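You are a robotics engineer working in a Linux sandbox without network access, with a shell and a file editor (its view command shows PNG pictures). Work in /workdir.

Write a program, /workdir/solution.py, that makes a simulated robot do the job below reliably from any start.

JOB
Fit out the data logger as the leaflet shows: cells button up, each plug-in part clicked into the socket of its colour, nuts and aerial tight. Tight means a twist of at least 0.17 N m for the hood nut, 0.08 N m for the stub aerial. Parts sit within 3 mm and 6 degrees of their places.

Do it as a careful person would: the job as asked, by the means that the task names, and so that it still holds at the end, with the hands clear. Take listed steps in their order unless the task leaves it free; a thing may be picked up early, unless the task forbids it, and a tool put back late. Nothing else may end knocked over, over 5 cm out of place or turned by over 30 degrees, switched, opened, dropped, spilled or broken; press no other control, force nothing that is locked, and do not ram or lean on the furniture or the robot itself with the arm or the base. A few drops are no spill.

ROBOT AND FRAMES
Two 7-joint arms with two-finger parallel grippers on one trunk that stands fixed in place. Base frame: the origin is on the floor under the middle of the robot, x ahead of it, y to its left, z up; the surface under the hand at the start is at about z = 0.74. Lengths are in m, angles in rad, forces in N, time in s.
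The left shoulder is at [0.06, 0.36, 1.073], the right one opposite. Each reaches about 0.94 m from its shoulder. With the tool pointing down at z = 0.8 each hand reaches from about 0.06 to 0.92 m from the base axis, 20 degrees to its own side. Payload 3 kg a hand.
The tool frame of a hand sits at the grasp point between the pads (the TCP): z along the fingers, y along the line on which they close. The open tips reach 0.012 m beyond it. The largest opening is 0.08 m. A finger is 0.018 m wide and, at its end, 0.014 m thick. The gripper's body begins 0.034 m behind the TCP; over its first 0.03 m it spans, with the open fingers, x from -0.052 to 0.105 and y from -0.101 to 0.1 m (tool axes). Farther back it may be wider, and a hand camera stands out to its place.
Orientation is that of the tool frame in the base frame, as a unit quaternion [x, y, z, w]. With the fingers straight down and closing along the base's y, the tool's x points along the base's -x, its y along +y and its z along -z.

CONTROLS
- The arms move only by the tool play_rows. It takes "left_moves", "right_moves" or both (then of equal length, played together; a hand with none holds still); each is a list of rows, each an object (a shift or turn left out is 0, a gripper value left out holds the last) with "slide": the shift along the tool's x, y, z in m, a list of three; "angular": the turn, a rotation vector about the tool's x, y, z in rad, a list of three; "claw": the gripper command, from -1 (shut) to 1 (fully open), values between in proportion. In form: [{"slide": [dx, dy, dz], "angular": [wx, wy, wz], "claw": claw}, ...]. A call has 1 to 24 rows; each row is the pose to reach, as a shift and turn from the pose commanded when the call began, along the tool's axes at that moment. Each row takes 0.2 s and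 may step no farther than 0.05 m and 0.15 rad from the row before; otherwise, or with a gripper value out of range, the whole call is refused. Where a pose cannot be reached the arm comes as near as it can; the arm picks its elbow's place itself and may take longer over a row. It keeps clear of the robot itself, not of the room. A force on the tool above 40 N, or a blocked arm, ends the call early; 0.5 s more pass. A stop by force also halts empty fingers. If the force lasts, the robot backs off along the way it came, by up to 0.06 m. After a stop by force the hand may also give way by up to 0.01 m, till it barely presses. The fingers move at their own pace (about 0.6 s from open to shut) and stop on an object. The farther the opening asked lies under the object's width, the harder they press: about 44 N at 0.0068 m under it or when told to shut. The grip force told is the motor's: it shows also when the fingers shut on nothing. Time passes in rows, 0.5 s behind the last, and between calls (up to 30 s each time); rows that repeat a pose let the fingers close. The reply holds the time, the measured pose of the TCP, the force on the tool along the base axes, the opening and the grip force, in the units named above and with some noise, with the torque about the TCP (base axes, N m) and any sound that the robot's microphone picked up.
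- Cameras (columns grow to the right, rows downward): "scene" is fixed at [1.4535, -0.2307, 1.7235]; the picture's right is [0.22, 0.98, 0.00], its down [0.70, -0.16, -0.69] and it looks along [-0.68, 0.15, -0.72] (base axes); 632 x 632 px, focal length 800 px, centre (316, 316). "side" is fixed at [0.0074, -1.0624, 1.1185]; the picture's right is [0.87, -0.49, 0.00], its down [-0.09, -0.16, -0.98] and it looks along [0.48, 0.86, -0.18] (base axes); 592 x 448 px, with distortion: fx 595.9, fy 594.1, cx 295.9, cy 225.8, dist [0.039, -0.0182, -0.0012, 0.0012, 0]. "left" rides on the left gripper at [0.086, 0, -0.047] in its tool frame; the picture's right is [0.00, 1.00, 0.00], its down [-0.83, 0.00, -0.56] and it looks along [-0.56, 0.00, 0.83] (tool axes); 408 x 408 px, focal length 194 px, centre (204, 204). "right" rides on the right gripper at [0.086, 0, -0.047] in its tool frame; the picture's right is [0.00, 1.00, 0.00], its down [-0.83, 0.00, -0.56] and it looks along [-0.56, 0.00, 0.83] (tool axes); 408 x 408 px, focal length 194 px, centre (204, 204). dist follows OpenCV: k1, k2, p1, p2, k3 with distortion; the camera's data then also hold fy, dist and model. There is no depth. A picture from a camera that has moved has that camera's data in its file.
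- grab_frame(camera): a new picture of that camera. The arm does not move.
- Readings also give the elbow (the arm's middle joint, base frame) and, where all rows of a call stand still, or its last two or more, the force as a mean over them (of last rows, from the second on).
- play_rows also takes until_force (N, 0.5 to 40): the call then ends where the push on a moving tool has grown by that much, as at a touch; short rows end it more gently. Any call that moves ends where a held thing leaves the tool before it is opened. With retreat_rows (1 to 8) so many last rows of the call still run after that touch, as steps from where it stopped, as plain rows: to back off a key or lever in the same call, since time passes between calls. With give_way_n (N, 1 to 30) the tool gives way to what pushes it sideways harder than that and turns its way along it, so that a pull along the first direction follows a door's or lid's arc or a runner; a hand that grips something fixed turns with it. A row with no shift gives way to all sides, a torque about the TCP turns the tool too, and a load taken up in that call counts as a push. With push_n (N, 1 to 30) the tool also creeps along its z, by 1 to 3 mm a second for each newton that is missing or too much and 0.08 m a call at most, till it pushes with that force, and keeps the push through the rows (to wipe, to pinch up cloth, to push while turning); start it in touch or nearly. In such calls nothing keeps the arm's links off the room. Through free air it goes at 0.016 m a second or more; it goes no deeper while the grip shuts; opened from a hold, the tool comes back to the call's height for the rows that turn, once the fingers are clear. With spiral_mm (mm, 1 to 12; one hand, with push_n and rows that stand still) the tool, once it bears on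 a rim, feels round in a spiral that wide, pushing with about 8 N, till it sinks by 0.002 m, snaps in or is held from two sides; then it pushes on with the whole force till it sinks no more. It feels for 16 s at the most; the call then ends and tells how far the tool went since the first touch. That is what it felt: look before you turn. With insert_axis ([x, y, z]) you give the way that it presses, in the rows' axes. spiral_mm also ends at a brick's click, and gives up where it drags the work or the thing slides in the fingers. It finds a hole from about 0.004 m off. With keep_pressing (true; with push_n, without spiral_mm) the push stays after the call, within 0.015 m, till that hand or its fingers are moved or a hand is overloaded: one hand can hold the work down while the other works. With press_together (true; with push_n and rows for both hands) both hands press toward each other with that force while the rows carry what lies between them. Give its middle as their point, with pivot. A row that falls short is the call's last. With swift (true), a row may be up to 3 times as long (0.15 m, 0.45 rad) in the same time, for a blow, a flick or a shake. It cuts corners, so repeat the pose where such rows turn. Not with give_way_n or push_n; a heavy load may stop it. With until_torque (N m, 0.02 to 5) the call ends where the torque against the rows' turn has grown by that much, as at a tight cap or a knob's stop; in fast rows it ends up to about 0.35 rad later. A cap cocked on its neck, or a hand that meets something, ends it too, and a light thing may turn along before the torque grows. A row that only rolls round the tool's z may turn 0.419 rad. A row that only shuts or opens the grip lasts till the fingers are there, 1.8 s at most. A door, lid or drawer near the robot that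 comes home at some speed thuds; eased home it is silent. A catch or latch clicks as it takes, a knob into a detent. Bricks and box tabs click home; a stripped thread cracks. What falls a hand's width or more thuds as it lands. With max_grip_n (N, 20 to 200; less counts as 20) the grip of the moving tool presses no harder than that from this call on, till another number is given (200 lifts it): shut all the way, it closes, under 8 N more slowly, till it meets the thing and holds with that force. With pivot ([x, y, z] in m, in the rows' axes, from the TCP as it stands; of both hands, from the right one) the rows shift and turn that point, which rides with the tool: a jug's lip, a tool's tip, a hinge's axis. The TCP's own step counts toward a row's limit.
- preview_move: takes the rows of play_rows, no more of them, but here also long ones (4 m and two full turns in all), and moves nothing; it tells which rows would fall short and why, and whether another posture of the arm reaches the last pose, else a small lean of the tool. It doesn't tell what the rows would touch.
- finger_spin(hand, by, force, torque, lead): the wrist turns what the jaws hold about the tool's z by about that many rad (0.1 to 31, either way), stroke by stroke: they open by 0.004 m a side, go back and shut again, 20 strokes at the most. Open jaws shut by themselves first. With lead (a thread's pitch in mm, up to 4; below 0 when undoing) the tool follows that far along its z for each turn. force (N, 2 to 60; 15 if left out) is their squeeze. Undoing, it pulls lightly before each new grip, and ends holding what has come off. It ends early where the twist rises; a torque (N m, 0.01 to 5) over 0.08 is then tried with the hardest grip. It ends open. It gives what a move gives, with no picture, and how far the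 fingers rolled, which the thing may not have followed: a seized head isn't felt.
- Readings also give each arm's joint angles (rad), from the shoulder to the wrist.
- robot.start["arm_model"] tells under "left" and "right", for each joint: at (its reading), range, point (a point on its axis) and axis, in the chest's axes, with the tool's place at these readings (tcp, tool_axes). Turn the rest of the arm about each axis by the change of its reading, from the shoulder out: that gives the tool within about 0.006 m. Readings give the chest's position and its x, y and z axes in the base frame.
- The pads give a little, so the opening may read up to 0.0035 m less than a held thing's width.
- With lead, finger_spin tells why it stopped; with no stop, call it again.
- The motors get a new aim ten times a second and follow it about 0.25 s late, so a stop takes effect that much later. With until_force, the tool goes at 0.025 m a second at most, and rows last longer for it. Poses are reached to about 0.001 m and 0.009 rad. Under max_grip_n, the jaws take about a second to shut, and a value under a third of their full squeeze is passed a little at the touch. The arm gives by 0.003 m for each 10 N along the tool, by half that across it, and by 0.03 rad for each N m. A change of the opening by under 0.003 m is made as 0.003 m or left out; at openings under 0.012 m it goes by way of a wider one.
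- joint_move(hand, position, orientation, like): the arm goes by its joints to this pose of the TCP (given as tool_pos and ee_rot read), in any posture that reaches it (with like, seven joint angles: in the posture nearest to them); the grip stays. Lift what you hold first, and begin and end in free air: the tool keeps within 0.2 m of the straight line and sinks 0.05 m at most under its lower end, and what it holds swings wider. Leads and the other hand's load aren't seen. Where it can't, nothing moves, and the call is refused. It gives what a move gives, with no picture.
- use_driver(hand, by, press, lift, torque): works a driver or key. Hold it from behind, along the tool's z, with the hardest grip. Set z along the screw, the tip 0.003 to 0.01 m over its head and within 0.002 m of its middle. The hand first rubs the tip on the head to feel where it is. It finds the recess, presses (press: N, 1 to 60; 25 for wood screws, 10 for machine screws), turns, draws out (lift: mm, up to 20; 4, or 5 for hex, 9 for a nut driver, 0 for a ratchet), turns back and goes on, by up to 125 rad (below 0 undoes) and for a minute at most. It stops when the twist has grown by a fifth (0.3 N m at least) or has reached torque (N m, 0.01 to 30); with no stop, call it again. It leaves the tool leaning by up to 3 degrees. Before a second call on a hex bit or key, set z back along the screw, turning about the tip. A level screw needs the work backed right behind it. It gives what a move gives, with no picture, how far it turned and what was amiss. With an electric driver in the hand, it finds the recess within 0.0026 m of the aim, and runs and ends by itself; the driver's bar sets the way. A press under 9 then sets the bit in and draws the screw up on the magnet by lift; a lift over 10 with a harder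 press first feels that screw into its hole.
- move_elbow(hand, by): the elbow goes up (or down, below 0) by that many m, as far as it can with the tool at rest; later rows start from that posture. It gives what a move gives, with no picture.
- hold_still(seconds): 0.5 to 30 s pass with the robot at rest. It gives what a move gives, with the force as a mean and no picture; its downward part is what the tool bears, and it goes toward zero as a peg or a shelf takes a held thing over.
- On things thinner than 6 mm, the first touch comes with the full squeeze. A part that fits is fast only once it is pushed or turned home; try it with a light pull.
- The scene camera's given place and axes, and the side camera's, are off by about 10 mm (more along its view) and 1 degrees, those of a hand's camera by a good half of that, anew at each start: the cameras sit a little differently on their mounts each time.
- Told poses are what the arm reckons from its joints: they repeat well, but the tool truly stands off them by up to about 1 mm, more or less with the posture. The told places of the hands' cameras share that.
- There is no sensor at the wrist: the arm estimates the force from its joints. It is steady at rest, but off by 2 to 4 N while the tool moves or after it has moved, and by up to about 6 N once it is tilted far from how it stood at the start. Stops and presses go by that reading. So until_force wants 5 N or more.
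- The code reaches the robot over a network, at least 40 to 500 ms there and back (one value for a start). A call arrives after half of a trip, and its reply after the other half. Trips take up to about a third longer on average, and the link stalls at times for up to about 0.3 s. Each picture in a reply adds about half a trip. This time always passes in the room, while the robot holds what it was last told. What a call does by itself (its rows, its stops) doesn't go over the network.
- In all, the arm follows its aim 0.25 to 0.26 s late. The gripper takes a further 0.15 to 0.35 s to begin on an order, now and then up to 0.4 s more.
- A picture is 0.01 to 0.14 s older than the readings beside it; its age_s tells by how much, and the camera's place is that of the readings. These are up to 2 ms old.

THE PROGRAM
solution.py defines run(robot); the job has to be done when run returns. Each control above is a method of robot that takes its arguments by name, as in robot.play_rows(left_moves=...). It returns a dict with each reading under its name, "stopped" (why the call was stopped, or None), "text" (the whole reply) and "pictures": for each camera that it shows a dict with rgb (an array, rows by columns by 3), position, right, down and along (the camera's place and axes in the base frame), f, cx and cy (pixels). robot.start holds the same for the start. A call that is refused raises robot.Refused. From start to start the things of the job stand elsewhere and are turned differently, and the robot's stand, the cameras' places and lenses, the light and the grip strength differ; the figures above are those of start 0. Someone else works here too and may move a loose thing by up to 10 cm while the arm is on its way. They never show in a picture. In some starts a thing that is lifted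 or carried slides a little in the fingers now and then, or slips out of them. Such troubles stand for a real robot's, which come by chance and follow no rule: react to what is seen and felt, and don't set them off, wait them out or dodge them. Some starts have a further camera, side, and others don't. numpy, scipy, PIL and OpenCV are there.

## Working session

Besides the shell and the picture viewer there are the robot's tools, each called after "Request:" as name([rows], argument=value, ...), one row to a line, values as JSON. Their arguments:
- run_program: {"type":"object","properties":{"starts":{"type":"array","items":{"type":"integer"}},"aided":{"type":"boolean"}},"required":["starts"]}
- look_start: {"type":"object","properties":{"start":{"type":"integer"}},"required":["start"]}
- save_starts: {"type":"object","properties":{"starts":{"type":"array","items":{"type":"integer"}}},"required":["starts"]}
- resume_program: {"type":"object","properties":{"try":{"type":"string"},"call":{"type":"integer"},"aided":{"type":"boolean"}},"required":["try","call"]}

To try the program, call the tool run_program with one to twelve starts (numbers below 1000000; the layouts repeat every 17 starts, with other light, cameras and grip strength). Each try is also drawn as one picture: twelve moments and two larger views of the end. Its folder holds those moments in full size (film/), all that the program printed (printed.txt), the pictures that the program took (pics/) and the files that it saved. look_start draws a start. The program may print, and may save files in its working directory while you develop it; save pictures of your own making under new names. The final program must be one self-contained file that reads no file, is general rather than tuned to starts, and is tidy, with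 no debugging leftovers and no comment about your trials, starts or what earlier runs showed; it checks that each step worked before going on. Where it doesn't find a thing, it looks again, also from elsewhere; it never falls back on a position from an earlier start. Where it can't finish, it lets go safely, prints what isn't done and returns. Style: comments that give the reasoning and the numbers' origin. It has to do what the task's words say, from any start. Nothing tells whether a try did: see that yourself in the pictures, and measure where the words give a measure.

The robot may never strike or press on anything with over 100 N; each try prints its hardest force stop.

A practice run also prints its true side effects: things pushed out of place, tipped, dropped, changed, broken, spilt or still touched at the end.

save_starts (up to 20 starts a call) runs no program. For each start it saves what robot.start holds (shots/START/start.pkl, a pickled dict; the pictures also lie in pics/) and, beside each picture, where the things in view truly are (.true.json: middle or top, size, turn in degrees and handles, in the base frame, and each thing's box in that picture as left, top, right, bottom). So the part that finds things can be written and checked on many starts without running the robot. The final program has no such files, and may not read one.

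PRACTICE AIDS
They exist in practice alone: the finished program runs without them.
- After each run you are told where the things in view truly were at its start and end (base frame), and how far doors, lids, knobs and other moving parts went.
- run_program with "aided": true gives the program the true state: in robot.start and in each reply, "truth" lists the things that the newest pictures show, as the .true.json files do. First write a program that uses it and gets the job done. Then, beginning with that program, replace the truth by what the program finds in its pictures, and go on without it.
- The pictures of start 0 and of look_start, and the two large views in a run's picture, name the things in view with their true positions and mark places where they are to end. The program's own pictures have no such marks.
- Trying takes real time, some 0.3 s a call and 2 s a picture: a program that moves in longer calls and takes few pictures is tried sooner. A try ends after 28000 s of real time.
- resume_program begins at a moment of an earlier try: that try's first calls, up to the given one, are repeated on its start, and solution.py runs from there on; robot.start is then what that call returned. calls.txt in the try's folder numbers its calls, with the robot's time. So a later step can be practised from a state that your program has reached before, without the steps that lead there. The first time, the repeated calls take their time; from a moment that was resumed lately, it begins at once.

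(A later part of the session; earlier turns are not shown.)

```bash
cd /workdir; ls -la . src runs; cat src/a_maths.py src/b_solids.py
```

```text
.:
total 15232
drwxr-xr-x  9 agent agent     4096 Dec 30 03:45 .
drwxr-xr-x 22 root  root      4096 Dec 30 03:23 ..
drwxr-xr-x  2 agent agent     4096 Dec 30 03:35 __pycache__
-rw-r--r--  1 agent agent     2566 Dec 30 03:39 ba.py
-rw-r--r--  1 agent agent 15488321 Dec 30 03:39 cal0.pkl
-rw-r--r--  1 agent agent     2133 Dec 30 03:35 dev.py
-rw-r--r--  1 agent agent     1390 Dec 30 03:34 kin.py
-rw-r--r--  1 agent agent     1056 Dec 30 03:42 m1.py
-rw-r--r--  1 agent agent     5153 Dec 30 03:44 m2.pkl
-rw-r--r--  1 agent agent     3670 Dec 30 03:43 m2.py
-rw-r--r--  1 agent agent     4300 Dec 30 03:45 m3.pkl
-rw-r--r--  1 agent agent     3007 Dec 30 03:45 m3.py
-rw-r--r--  1 agent agent     1815 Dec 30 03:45 m4.py
-rw-r--r--  1 agent agent     5357 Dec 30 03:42 meas.py
drwxr-xr-x  2 agent agent     4096 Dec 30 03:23 pics
drwxr-xr-x  6 agent agent     4096 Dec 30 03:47 runs
drwxr-xr-x 19 agent agent     4096 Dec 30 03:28 shots
-rw-r--r--  1 agent agent     2883 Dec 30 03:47 solution.py
drwxr-xr-x  2 agent agent     4096 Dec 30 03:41 src
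drwxr-xr-x  3 agent agent     4096 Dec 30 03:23 start0
-rw-r--r--  1 agent agent      669 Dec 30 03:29 tr.py
drwxr-xr-x  2 agent agent     4096 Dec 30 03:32 v
-rw-r--r--  1 agent agent     1338 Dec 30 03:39 vw.py

runs:
total 24
drwxr-xr-x 6 agent agent 4096 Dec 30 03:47 .
drwxr-xr-x 9 agent agent 4096 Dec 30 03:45 ..
drwxr-xr-x 4 agent agent 4096 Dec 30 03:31 002_start0
drwxr-xr-x 4 agent agent 4096 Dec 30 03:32 003_start0
drwxr-xr-x 4 agent agent 4096 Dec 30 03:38 004_start0
drwxr-xr-x 4 agent agent 4096 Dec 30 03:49 005_start0

src:
total 20
drwxr-xr-x 2 agent agent 4096 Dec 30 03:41 .
drwxr-xr-x 9 agent agent 4096 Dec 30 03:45 ..
-rw-r--r-- 1 agent agent 2102 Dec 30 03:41 a_maths.py
-rw-r--r-- 1 agent agent 5118 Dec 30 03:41 b_solids.py
import itertools

import cv2
import numpy as np
from scipy.spatial.transform import Rotation

MM = 0.001
DEG = np.pi / 180
X, Y, Z = np.eye(3)


# ---------------------------------------------------------------- rigid motions

def unit(v):
    return v / (np.linalg.norm(v, axis=-1, keepdims=True) + 1e-12)


def turn(vector):
    """Rotation matrix of a rotation vector."""
    return cv2.Rodrigues(np.asarray(vector, float))[0]


def turn_of(matrix):
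    """Rotation vector of a rotation matrix."""
    return Rotation.from_matrix(matrix[:3, :3]).as_rotvec()


def frame(place=(0, 0, 0), axes=None):
    pose = np.eye(4)
    pose[:3, 3] = place
    if axes is not None:
        pose[:3, :3] = axes
    return pose


def shift(x=0.0, y=0.0, z=0.0):
    return frame((x, y, z))


def spin(vector):
    return frame(axes=turn(vector))


def inverse(pose):
    return frame(-pose[:3, :3].T @ pose[:3, 3], pose[:3, :3].T)


def carry(pose, points):
    return np.asarray(points) @ pose[:3, :3].T + pose[:3, 3]


def nudged(pose, step):
    """The pose shifted by step[:3] and turned about its own origin by step[3:], in base axes."""
    return frame(pose[:3, 3] + step[:3], turn(step[3:]) @ pose[:3, :3])


def difference(goal, pose):
    """The step that nudges pose onto goal."""
    return np.r_[goal[:3, 3] - pose[:3, 3], turn_of(goal[:3, :3] @ pose[:3, :3].T)]


def distance(a, b):
    return np.linalg.norm(a[:3, 3] - b[:3, 3])


def angle_between(a, b):
    return np.arccos(np.clip(unit(a) @ unit(b), -1, 1))


def swing(a, b):
    """The least rotation that takes direction a to direction b."""
    return turn(unit(np.cross(a, b)) * angle_between(a, b))


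def heading(v):
    return np.arctan2(v[1], v[0])


def wrapped(angle):
    return (angle + np.pi) % (2 * np.pi) - np.pi


# Fingers down, closing along the base's y, the hand camera on the robot's side.
DOWN = np.diag([-1.0, 1.0, -1.0])


def hand_pose(place, yaw=0.0, pitch=0.0):
    """A downward hand; positive pitch turns its camera toward looking straight down."""
    return frame(place, turn(yaw * Z) @ turn(pitch * Y) @ DOWN)


# ---------------------------------------------------------------- solids and shapes

class Solid:
    """A convex piece between two outlines with equally many corners (given in mm)."""

    def __init__(self, lower, upper, colour, smooth=False, traced=True, mark=False):
        self.lower, self.upper = np.array(lower, float) * MM, np.array(upper, float) * MM
        self.colour, self.smooth, self.traced, self.mark = colour, smooth, traced, mark
        self.corners = np.vstack([self.lower, self.upper])
        self.middle = self.corners.mean(0)
        self.radius = np.linalg.norm(self.corners - self.middle, axis=1).max()
        along = np.roll(self.lower, -1, 0) - self.lower
        cap = np.cross(along[0], along[1])
        normals = unit(np.vstack([np.cross(along, self.upper - self.lower), cap, cap]))
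        on_face = np.vstack([self.lower, self.lower[0], self.upper[0]])
        outward = np.sign(np.sum(normals * (on_face - self.middle), 1))
        self.normals = normals * outward[:, None]
        self.offsets = np.sum(self.normals * on_face, 1)

    def edges(self):
        """Each edge as (from, to, one face, other face, only seen as a silhouette)."""
        n = len(self.lower)
        for i in range(n):
            j = (i + 1) % n
            yield self.upper[i], self.upper[j], i, n + 1, False
            if not self.mark:
                yield self.lower[i], self.lower[j], i, n, False
                yield self.lower[i], self.upper[i], i, (i - 1) % n, self.smooth

    def gap(self, points):
        """How far the points lie outside (below 0: inside); a little short near corners."""
        return (points @ self.normals.T - self.offsets).max(-1)

    def hides(self, points, eye):
        """Which points lie behind or inside this solid, as seen from the eye."""
        height = points @ self.normals.T - self.offsets + 0.25 * MM
        rate = (eye - points) @ self.normals.T
        crossing = -height / np.where(abs(rate) < 1e-12, 1e-12, rate)
        enters = np.where(rate < 0, crossing, 0).max(1)
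        leaves = np.where(rate >= 0, crossing, 1).min(1)
        return leaves > np.maximum(enters, 0)


def box(x, y, z, colour, at=(0, 0), foot=None, **flags):
    """A block x by y from z[0] up to z[1]; foot is its lower outline where it tapers."""
    def outline(size, height):
        return [(at[0] + i * size[0] / 2, at[1] + j * size[1] / 2, height)
                for i, j in ((-1, -1), (1, -1), (1, 1), (-1, 1))]
    return Solid(outline(foot or (x, y), z[0]), outline((x, y), z[1]), colour, **flags)


def rod(diameter, z, colour, at=(0, 0), foot=None, **flags):
    """An upright cylinder, or a cone where the foot's diameter differs."""
    angles = np.arange(20) * np.pi / 10

    def outline(d, height):
        r = d / 2 * 1.006  # a 20-sided outline then lies as much outside the circle as inside
        return np.c_[at[0] + r * np.cos(angles), at[1] + r * np.sin(angles), np.full(20, height)]
    return Solid(outline(foot or diameter, z[0]), outline(diameter, z[1]), colour,
                 smooth=True, **flags)


class Shape:
    """A rigid thing made of solids, with points along its edges for fitting it to pictures."""

    def __init__(self, solids, spacing=1.2 * MM):
        self.solids = [s for s in solids if not s.mark]
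        self.corners = np.vstack([s.corners for s in self.solids])
        self.radius = np.linalg.norm(self.corners, axis=1).max()
        rows = []
        for index, solid in enumerate(solids):
            for a, b, one, other, smooth in (solid.edges() if solid.traced else ()):
                count = max(1, round(np.linalg.norm(b - a) / spacing))
                for t in (np.arange(count) + 0.5) / count:
                    rows.append(np.r_[a + t * (b - a), unit(b - a), solid.normals[one],
                                      solid.normals[other], smooth, index, solid.mark])
        rows = np.reshape(rows, (-1, 15))
        self.points, self.tangents, self.one, self.other = np.split(rows[:, :12], 4, axis=1)
        self.smooth, self.owner = rows[:, 12] > 0, rows[:, 13].astype(int)
        self.marked = rows[:, 14] > 0
        self.colours = [s.colour for s in solids]

    def gap(self, points):
        return np.min([s.gap(points) for s in self.solids], 0)

    def hides(self, points, eye):
        hidden = np.zeros(len(points), bool)
        sight = unit(points - eye)
        for solid in self.solids:
            to_middle = solid.middle - eye
            near = to_middle @ to_middle - (sight @ to_middle) ** 2 < solid.radius ** 2
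            if near.any():
                hidden[near] |= solid.hides(points[near], eye)
        return hidden

    def visible_edges(self, eye):
        """Indices of the edge points seen from the eye, and which of them are silhouette."""
        sight = eye - self.points
        one, other = np.sum(sight * self.one, 1) > 0, np.sum(sight * self.other, 1) > 0
        seen = np.flatnonzero(np.where(self.smooth, one != other, one | other))
        seen = seen[~self.hides(self.points[seen], eye)]
        return seen, (one != other)[seen] & ~self.marked[seen]
```

```bash
cd /workdir; cat dev.py kin.py tr.py vw.py meas.py; head -c 5000 runs/005_start0/printed.txt
```

```text
import numpy as np, pickle, time
from kin import *
class Dev:
    def __init__(s,robot):
        s.robot=robot; s.r=robot.start; s.log=[]
        s.cmd={h:s.pose(h) for h in('left','right')}
    def pose(s,h):
        return T(s.r[h+'_tool_pos'],Rot.from_quat(s.r[h+'_ee_rot']).as_matrix())
    def err(s,h,M):
        P=s.pose(h); return np.round((P[:3,3]-M[:3,3])*1000,1),np.round(logR(P[:3,:3]@M[:3,:3].T)*1000,0)
    def go(s,h,M,claw=None,step=0.045,rot=0.14,hold=0,quiet=False,**kw):
        while True:
            D=inv(s.cmd[h])@M; d=D[:3,3]; w=logR(D[:3,:3])
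            n=int(max(np.linalg.norm(d)/step,np.linalg.norm(w)/rot))+1
            m=min(n,24-hold)
            rows=[dict(slide=list(d*k/n),angular=list(w*k/n)) for k in list(range(1,m+1))+[m]*hold]
            if claw is not None:
                for r in rows: r['claw']=claw
            s.r=s.robot.play_rows(**{h+'_moves':rows},**kw)
            s.cmd[h]=s.cmd[h]@T(d*m/n,rotv(w*m/n))
            if s.r['stopped'] or kw.get('push_n'):
                s.cmd[h]=s.pose(h); print('STOP',s.r['stopped']); break
            if m==n: break
        if not quiet: s.say(h,M)
    def say(s,h,M=None,tag=''):
        print(tag,h,'t',s.r['time_s'],'p',s.r[h+'_tool_pos'],'err',*(s.err(h,M) if M is not None else ''),'F',s.r[h+'_contact_force'],'w',s.r[h+'_width'],s.r[h+'_gripper_force'],s.extra())
    def extra(s):
        return [l for l in s.r['text'].split('\n') if not l.startswith(('left','right','chest','time_s'))]
    def wait(s,t=0.5): s.r=s.robot.hold_still(seconds=t)
    def grip(s,h,w,**kw):
        s.r=s.robot.play_rows(**{h+'_moves':[dict(claw=max(-1,min(1,w/0.04-1)))]},**kw)
    def snap(s,h,tag,wait=0.5):
        if wait: s.wait(wait)
        r=s.robot.grab_frame(camera=h)
        s.log.append((tag,h,r,s.r)); return r
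    def save(s): pickle.dump(s.log,open('log.pkl','wb'))
    def jm(s,h,M,like=None):
        kw={} if like is None else dict(like=[float(v) for v in like])
        s.r=s.robot.joint_move(hand=h,position=M[:3,3].tolist(),orientation=Rot.from_matrix(M[:3,:3]).as_quat().tolist(),**kw)
        s.cmd[h]=M.copy(); s.say(h,M,'jm')
import numpy as np
from scipy.spatial.transform import Rotation as Rot
def skew(w): return np.array([[0,-w[2],w[1]],[w[2],0,-w[0]],[-w[1],w[0],0.]])
def rotv(w):
    w=np.asarray(w,float); a=np.linalg.norm(w)
    if a<1e-12: return np.eye(3)
    K=skew(w/a); return np.eye(3)+np.sin(a)*K+(1-np.cos(a))*K@K
def logR(R): return Rot.from_matrix(R).as_rotvec()
def Rx(a): return rotv([a,0,0])
def Ry(a): return rotv([0,a,0])
def Rz(a): return rotv([0,0,a])
DOWN=np.diag([-1.,1,-1])
def T(p=(0,0,0),R=None):
    M=np.eye(4); M[:3,3]=p
    if R is not None: M[:3,:3]=R
    return M
def inv(M): return T(-M[:3,:3].T@M[:3,3],M[:3,:3].T)
class Chain:
    def __init__(s,start,h):
        m=start['arm_model'][h]; c=np.array(start['chest position'])
        s.at=np.array(m['at']); s.lo,s.hi=np.array(m['range']).T
        s.pt=np.array(m['point'])+c; s.ax=np.array(m['axis']); s.ax/=np.linalg.norm(s.ax,axis=1)[:,None]
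        s.M=T(np.array(m['tcp'])+c,Rot.from_matrix(np.array(m['tool_axes']).T).as_matrix())
    def fk(s,q,jac=False):
        R=np.eye(3);p=np.zeros(3);A=[];P=[]
        for i in range(7):
            A.append(R@s.ax[i]);P.append(R@s.pt[i]+p)
            Ri=rotv(s.ax[i]*(q[i]-s.at[i]))
            p=p+R@(s.pt[i]-Ri@s.pt[i]);R=R@Ri
        M=T(p,R)@s.M
        if not jac: return M
        A=np.array(A);P=np.array(P)
        return M,np.vstack([np.cross(A,M[:3,3]-P).T,A.T]),P
import json,glob
def truth(i):
    out={}
    for f in glob.glob(f'shots/{i}/pics/*.true.json'):
        for t in json.load(open(f))['things']:
            key=(t['name'],tuple(t.get('centre',t.get('top',[0]))))
            out[key]=t
    return sorted(out.values(),key=lambda t:t['name'])
if __name__=='__main__':
    names={}
    for i in range(17):
        s=f'{i}: '
        for t in truth(i):
            names.setdefault(t['name'],set()).add((tuple(t['size']),tuple(t.keys())))
            c=t['centre']
            s+=f"{t['name'].split()[-1][:4]}({c[0]*1000:.0f},{c[1]*1000:.0f},{c[2]*1000:.0f},y{t['yaw']:.0f},t{t['tilt']}) "
        print(s)
    print(names)
import pickle,cv2,numpy as np,sys
def sheet(ims,cols,name,scale=2,flip=True):
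    out=[]
    for tag,im in ims:
        im=cv2.resize(im[:,:,::-1],None,fx=scale,fy=scale,interpolation=cv2.INTER_CUBIC)
        if flip: im=im[::-1,::-1]
        im=im.copy(); cv2.putText(im,str(tag),(5,20),0,0.6,(0,255,255),2); out.append(im)
    while len(out)%cols: out.append(out[0]*0)
    cv2.imwrite(name,np.vstack([np.hstack(out[i:i+cols]) for i in range(0,len(out),cols)]))
def proj(C,P,f=194.5):
    q=(np.asarray(P)-C[:3,3])@C[:3,:3]
    return q[...,:2]/np.maximum(q[...,2:],1e-6)*f+203.5
def ortho(im,C,x0,x1,y0,y1,z,res=0.00025,grid=0.01):
    xs=np.arange(x1,x0,-res);ys=np.arange(y1,y0,-res)
    X,Y=np.meshgrid(xs,ys,indexing='ij')
    uv=proj(C,np.dstack([X,Y,X*0+z])).astype(np.float32)
    o=cv2.remap(im,uv[...,0],uv[...,1],cv2.INTER_CUBIC)[:,:,::-1].copy()
    return o
def grid(o,x0,x1,y0,y1,res,g=0.01):
    ov=o.copy()
    for x in np.arange(np.ceil(x0/g)*g,x1,g):
        r=int(round((x1-x)/res)); cv2.line(ov,(0,r),(o.shape[1],r),(0,255,255),1); cv2.putText(o,f'{x*1000:.0f}',(0,r),0,0.4,(0,0,255),1)
    for y in np.arange(np.ceil(y0/g)*g,y1,g):
        c=int(round((y1-y)/res)); cv2.line(ov,(c,0),(c,o.shape[0]),(0,255,255),1); cv2.putText(o,f'{y*1000:.0f}',(c-8,10),0,0.4,(0,0,255),1)
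    return cv2.addWeighted(o,0.8,ov,0.2,0)
# offline: fit parametric shapes to calibrated views
exec(open('/workdir/src/a_maths.py').read()+open('/workdir/src/b_solids.py').read())
from scipy.optimize import least_squares
import pickle
class V:
    def __init__(s,rgb,C): s.rgb=rgb; s.C=C; s.img=np.sqrt(rgb.astype(np.float32))*16
    def project(s,P,C=None):
        q=carry(inverse(s.C if C is None else C),P); return q[:,:2]/np.maximum(q[:,2:],1e-4)*194.5+203.5
def trace(v,P,Tn,reach,C=None):
    uv=v.project(P,C); t=unit(v.project(P+1e-4*Tn,C)-uv); n=np.c_[-t[:,1],t[:,0]]
    s=np.arange(-reach-1,reach+1.01,0.5)
    g=uv[:,None]+s[None,:,None]*n[:,None]
    prof=sum(cv2.remap(v.img,(g+k*t[:,None]).astype(np.float32),None,cv2.INTER_CUBIC,borderMode=cv2.BORDER_REPLICATE) for k in(-1,0,1))/3
    G=np.linalg.norm(prof[:,2:]-prof[:,:-2],axis=2); s=s[1:-1]
    pk=(G[:,1:-1]>=G[:,2:])&(G[:,1:-1]>G[:,:-2]); M=G[:,1:-1]
    sc=pk*M/(M+25)*np.exp(-0.5*(s[1:-1]/(0.7*reach))**2); k=sc.argmax(1); i=np.arange(len(P))
    a,b,c=G[i,k],G[i,k+1],G[i,k+2]
    off=s[k+1]+0.25*(a-c)/np.minimum(a-2*b+c,-1e-6)
    w=(sc[i,k]>0)*b**2/(b**2+12**2)*(uv.min(1)>3)*(uv.max(1)<404)
    return uv+np.clip(off,-reach-1,reach+1)[:,None]*n,n,w
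def draw(v,P,C=None,sc=4,pad=12,crop=True):
    uv=v.project(P,C); im=cv2.resize(v.rgb[:,:,::-1],None,fx=sc,fy=sc,interpolation=cv2.INTER_CUBIC).copy()
    im=(255*(im/255.)**0.75).astype(np.uint8)
    for p in uv:
        if abs(p).max()<1000: cv2.circle(im,tuple(np.round((p+0.5)*sc-0.5).astype(int)),1,(0,255,0),-1)
    if crop:
        lo=np.clip((uv.min(0)-pad)*sc,0,408*sc-8).astype(int);hi=np.clip((uv.max(0)+pad)*sc,8,408*sc).astype(int); im=im[lo[1]:hi[1],lo[0]:hi[0]]
    return im[::-1,::-1]
def tile(ims,cols,size,name):
    o=[]
    for im in ims:
        k=min(size[0]/im.shape[1],size[1]/im.shape[0]); r=cv2.resize(im,None,fx=k,fy=k,interpolation=cv2.INTER_AREA if k<1 else cv2.INTER_LINEAR)[:size[1],:size[0]]
        c=np.zeros((size[1],size[0],3),np.uint8); c[:r.shape[0],:r.shape[1]]=r; o.append(c)
    while len(o)%cols: o.append(o[0]*0)
    cv2.imwrite(name,np.vstack([np.hstack(o[i:i+cols]) for i in range(0,len(o),cols)]))
def edge_pts(solids,counts=None,spacing=1.2*MM):
    P=[];cn=[];k=0
    for s in solids:
        for a,b,*_ in (s.edges() if s.traced else ()):
            c=counts[k] if counts else max(1,round(np.linalg.norm(b-a)/spacing)); k+=1; cn.append(c)
            P.append(a+((np.arange(c)+.5)/c)[:,None]*(b-a))
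    return np.vstack(P),cn
MOUNT=frame((0.0865,0,-0.047),Rotation.from_matrix(np.array([[0,1,0],[-0.8264,0,-0.5631],[-0.5631,0,0.8264]]).T).as_matrix())
def campose(p): return frame(p['position'],Rotation.from_matrix(np.array([p['right'],p['down'],p['along']]).T).as_matrix())
def pfit(par,free,scene,views,reaches=(3,2,1.5,1.5),prior={},verbose=True):
    """scene(par,vi)->(camera pose, [(solids,pose)])"""
    par=dict(par)
    for reach in reaches:
        obs=[]
        for vi,v in enumerate(views):
            C,bodies=scene(par,vi); shp=[(Shape(s) ,p) for s,p in bodies]; o=[]
            for bi,(sh,p) in enumerate(shp):
                if len(sh.points)==0: o.append(None); continue
                idx,_=sh.visible_edges(carry(inverse(p),C[:3,3])); P=carry(p,sh.points[idx]); k=carry(inverse(C),P)[:,2]>0.02
                for bj,(s2,p2) in enumerate(shp):
                    if bj!=bi: k&=~s2.hides(carry(inverse(p2),P),carry(inverse(p2),C[:3,3]))
                uv=v.project(P,C); k&=(uv.min(1)>3)&(uv.max(1)<404)
                idx=idx[k];P=P[k]
                if len(idx)==0: o.append(None); continue
                tg,n,w=trace(v,P,sh.tangents[idx]@p[:3,:3].T,reach,C)
                o.append((edge_pts(bodies[bi][0])[1],idx,tg,n,w))
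            obs.append(o)
        cache={}
        def res(x,pts=False):
            q=dict(par); q.update(zip(free,x)); R=[];PP=[]
            for vi,v in enumerate(views):
                C,bodies=scene(q,vi);pp=[]
                for (s,p),o in zip(bodies,obs[vi]):
                    if o is None: continue
                    key=(id(s),tuple(o[0]))
                    if key not in cache:
                        if len(cache)>200: cache.clear()
                        cache[key]=(s,edge_pts(s,o[0])[0])
                    P=carry(p,cache[key][1][o[1]]); pp.append(P)
                    R.append(np.sum((v.project(P,C)-o[2])*o[3],1)*o[4])
                PP.append((C,np.vstack(pp) if pp else np.zeros((0,3))))
            if pts: return PP
            return np.concatenate(R),np.array([(q[k]-m)/s for k,(m,s) in prior.items()])
        x=np.array([par[k] for k in free],float)
        for it in range(2):
            r,pr=res(x); J=[];JP=[]
            for i in range(len(x)):
                y=x.copy();y[i]+=0.01; a,b=res(y); J.append((a-r)/0.01);JP.append((b-pr)/0.01)
            J=np.array(J).T;JP=np.array(JP).T.reshape(-1,len(x)); dx=np.zeros(len(x))
            for _ in range(6):
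                e=r+J@dx; w=1/(1+(e/(0.25*reach))**2)
                H=J.T@(J*w[:,None])+JP.T@JP+np.eye(len(x))*0.02
                dx=-np.linalg.solve(H,J.T@(r*w)+JP.T@pr)
            x=x+dx
            break
        par.update(zip(free,x))
        if verbose: print('reach',reach,'n',len(r),'med',np.median(abs(e)).round(3))
    return par,res(x,True)
from functools import lru_cache
def show(par,keys): print(' '.join(f'{k}={par[k]:.2f}' for k in keys))
 left t 6.2 p [0.7508, 0.0927, 0.7781] err [-0.2 -0.3  1.1] [ 1. -4. -3.] F [-0.9, 0.7, 1.8] w 0.0276 0.0 []
grip left t 7.5 p [0.7512, 0.0926, 0.7781] err F [0.4, 1.9, 2.0] w 0.012 43.9 []
[([0.756, 0.091, 0.849], -90.0, 0)]
[([0.578, 0.091, 0.789], -90.0, 0)]
STOP stopped in row 11 (left hand): the force on the tool changed by as much as was asked; the commanded pose now lies on the row's line, as far along as the tool got
 left t 15.6 p [0.5722, 0.0928, 0.7861] err [ 0.2 -0.2  8.1] [ 1. -4. -3.] F [0.1, 0.1, -0.8] w 0.012 43.8 ["stopped in row 11 (left hand): the force on the tool changed by as much as was asked; the commanded pose now lies on the row's line, as far along as the tool got"]
[([0.578, 0.09, 0.776], -90.0, 0)]
[([0.578, 0.09, 0.776], -90.0, 0)]
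 right t 27.9 p [0.6364, -0.0749, 0.7972] err [0.4 0.1 0.2] [-1.  4. -3.] F [0.3, 0.1, 1.0] w 0.0439 0.0 []
grip right t 29.9 p [0.6362, -0.0749, 0.7972] err F [-0.1, 0.3, 0.8] w 0.0248 43.7 []
[([0.758, -0.058, 0.775], -147.0, 0), ([0.636, -0.075, 0.878], 53.0, 0), ([0.842, -0.219, 0.753], -106.0, 90), ([0.82, -0.239, 0.765], 60.0, 0)]
 right t 34.9 p [0.6459, 0.0514, 0.8245] err [-0.1 -0.1 -0.5] [-3.  0. -1.] F [1.5, 0.9, 2.0] w 0.0248 43.8 []
still stopped in row 3 (right hand): it sank and bears again, or is held from two sides; the commanded pose is now the measured one right t 38.0 p [0.6461, 0.0508, 0.8061] err F [1.1, -0.2, 0.8] w 0.0248 43.8 ['the right tool went since the first touch: [-0.0002, 0.0001, -0.0123]', 'stopped in row 3 (right hand): it sank and bears again, or is held from two sides; the commanded pose is now the measured one']
[([0.758, -0.058, 0.775], -147.0, 0), ([0.646, 0.051, 0.784], 53.0, 0), ([0.842, -0.219, 0.753], -106.0, 90), ([0.82, -0.239, 0.765], 60.0, 0)]
[([0.758, -0.058, 0.775], -147.0, 0), ([0.646, 0.051, 0.784], 53.0, 0), ([0.842, -0.219, 0.753], -106.0, 90), ([0.82, -0.239, 0.765], 60.0, 0)]
 right t 47.3 p [0.5116, -0.2442, 0.7799] err [ 0.6  0.3 -0.1] [ 2. -1. -2.] F [-1.3, 0.7, 0.3] w 0.0237 0.1 []
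 right t 48.8 p [0.5118, -0.2443, 0.7636] err [0.8 0.2 0.1] [ 2. -1. -2.] F [-0.1, 0.7, 1.2] w 0.0237 0.1 []
grip right t 51.8 p [0.5115, -0.2443, 0.7637] err F [-0.1, 0.7, 1.3] w 0.0101 27.4 []
[([0.504, -0.232, 0.872], -151.0, 90), ([0.563, -0.091, 0.756], 73.0, 90), ([0.472, -0.103, 0.749], 100.0, 59), ([0.518, -0.137, 0.756], 14.0, 90)]
 right t 59.7 p [0.4199, -0.0212, 0.8481] err [-0.1  1.4  0.1] [-2. -3.  0.] F [2.3, -3.6, -1.9] w 0.0101 27.9 []
[([0.42, -0.007, 0.853], 179.0, 45), ([0.563, -0.091, 0.756], 73.0, 90), ([0.472, -0.103, 0.749], 100.0, 59), ([0.518, -0.137, 0.756], 14.0, 90)]
 left t 61.9 p [0.4199, -0.0008, 0.8605] err [-0.1 -0.8  0.5] [1. 4. 0.] F [-1.0, -1.8, 0.6] w 0.0251 0.1 []
grip left t 64.9 p [0.4199, -0.0001, 0.86] err F [-0.7, -0.7, 1.3] w 0.0113 44.3 []
 right t 64.9 p [0.4203, -0.0229, 0.8485] err F [2.3, -3.9, -0.8] w 0.0099 27.3 []
[([0.42, -0.008, 0.853], 179.0, 44), ([0.563, -0.091, 0.756], 73.0, 90), ([0.472, -0.103, 0.749], 100.0, 59), ([0.518, -0.137, 0.756], 14.0, 90)]
 left t 77.5 p [0.5719, 0.1611, 0.8102] err [-0.1 -0.9  0.2] [-0.  6.  6.] F [-0.1, 0.1, -0.9] w 0.0113 44.0 []
[([0.571, 0.16, 0.8], 90.0, 1), ([0.563, -0.091, 0.756], 73.0, 90), ([0.472, -0.103, 0.749], 100.0, 59), ([0.518, -0.137, 0.756], 14.0, 90)]
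still stopped in row 3 (left hand): it sank and bears again, or is held from two sides; the commanded pose is now the measured one left t 88.2 p [0.5704, 0.1625, 0.7959] err F [1.3, -1.1, -1.3] w 0.0113 43.6 ['the left tool went since the first touch: [-0.0016, 0.001, -0.0062]', 'heard: snap', 'stopped in row 3 (left hand): it sank and bears again, or is held from two sides; the commanded pose is now the measured one']
[([0.57, 0.161, 0.786], 90.0, 1), ([0.563, -0.091, 0.756], 73.0, 90), ([0.472, -0.103, 0.749], 100.0, 59), ([0.518, -0.137, 0.756], 14.0, 90)]
[([0.57, 0.161, 0.786], 90.0, 1), ([0.563, -0.091, 0.756], 73.0, 90), ([0.472, -0.103, 0.749], 100.0, 59), ([0.518, -0.137, 0.756], 14.0, 90)]
```

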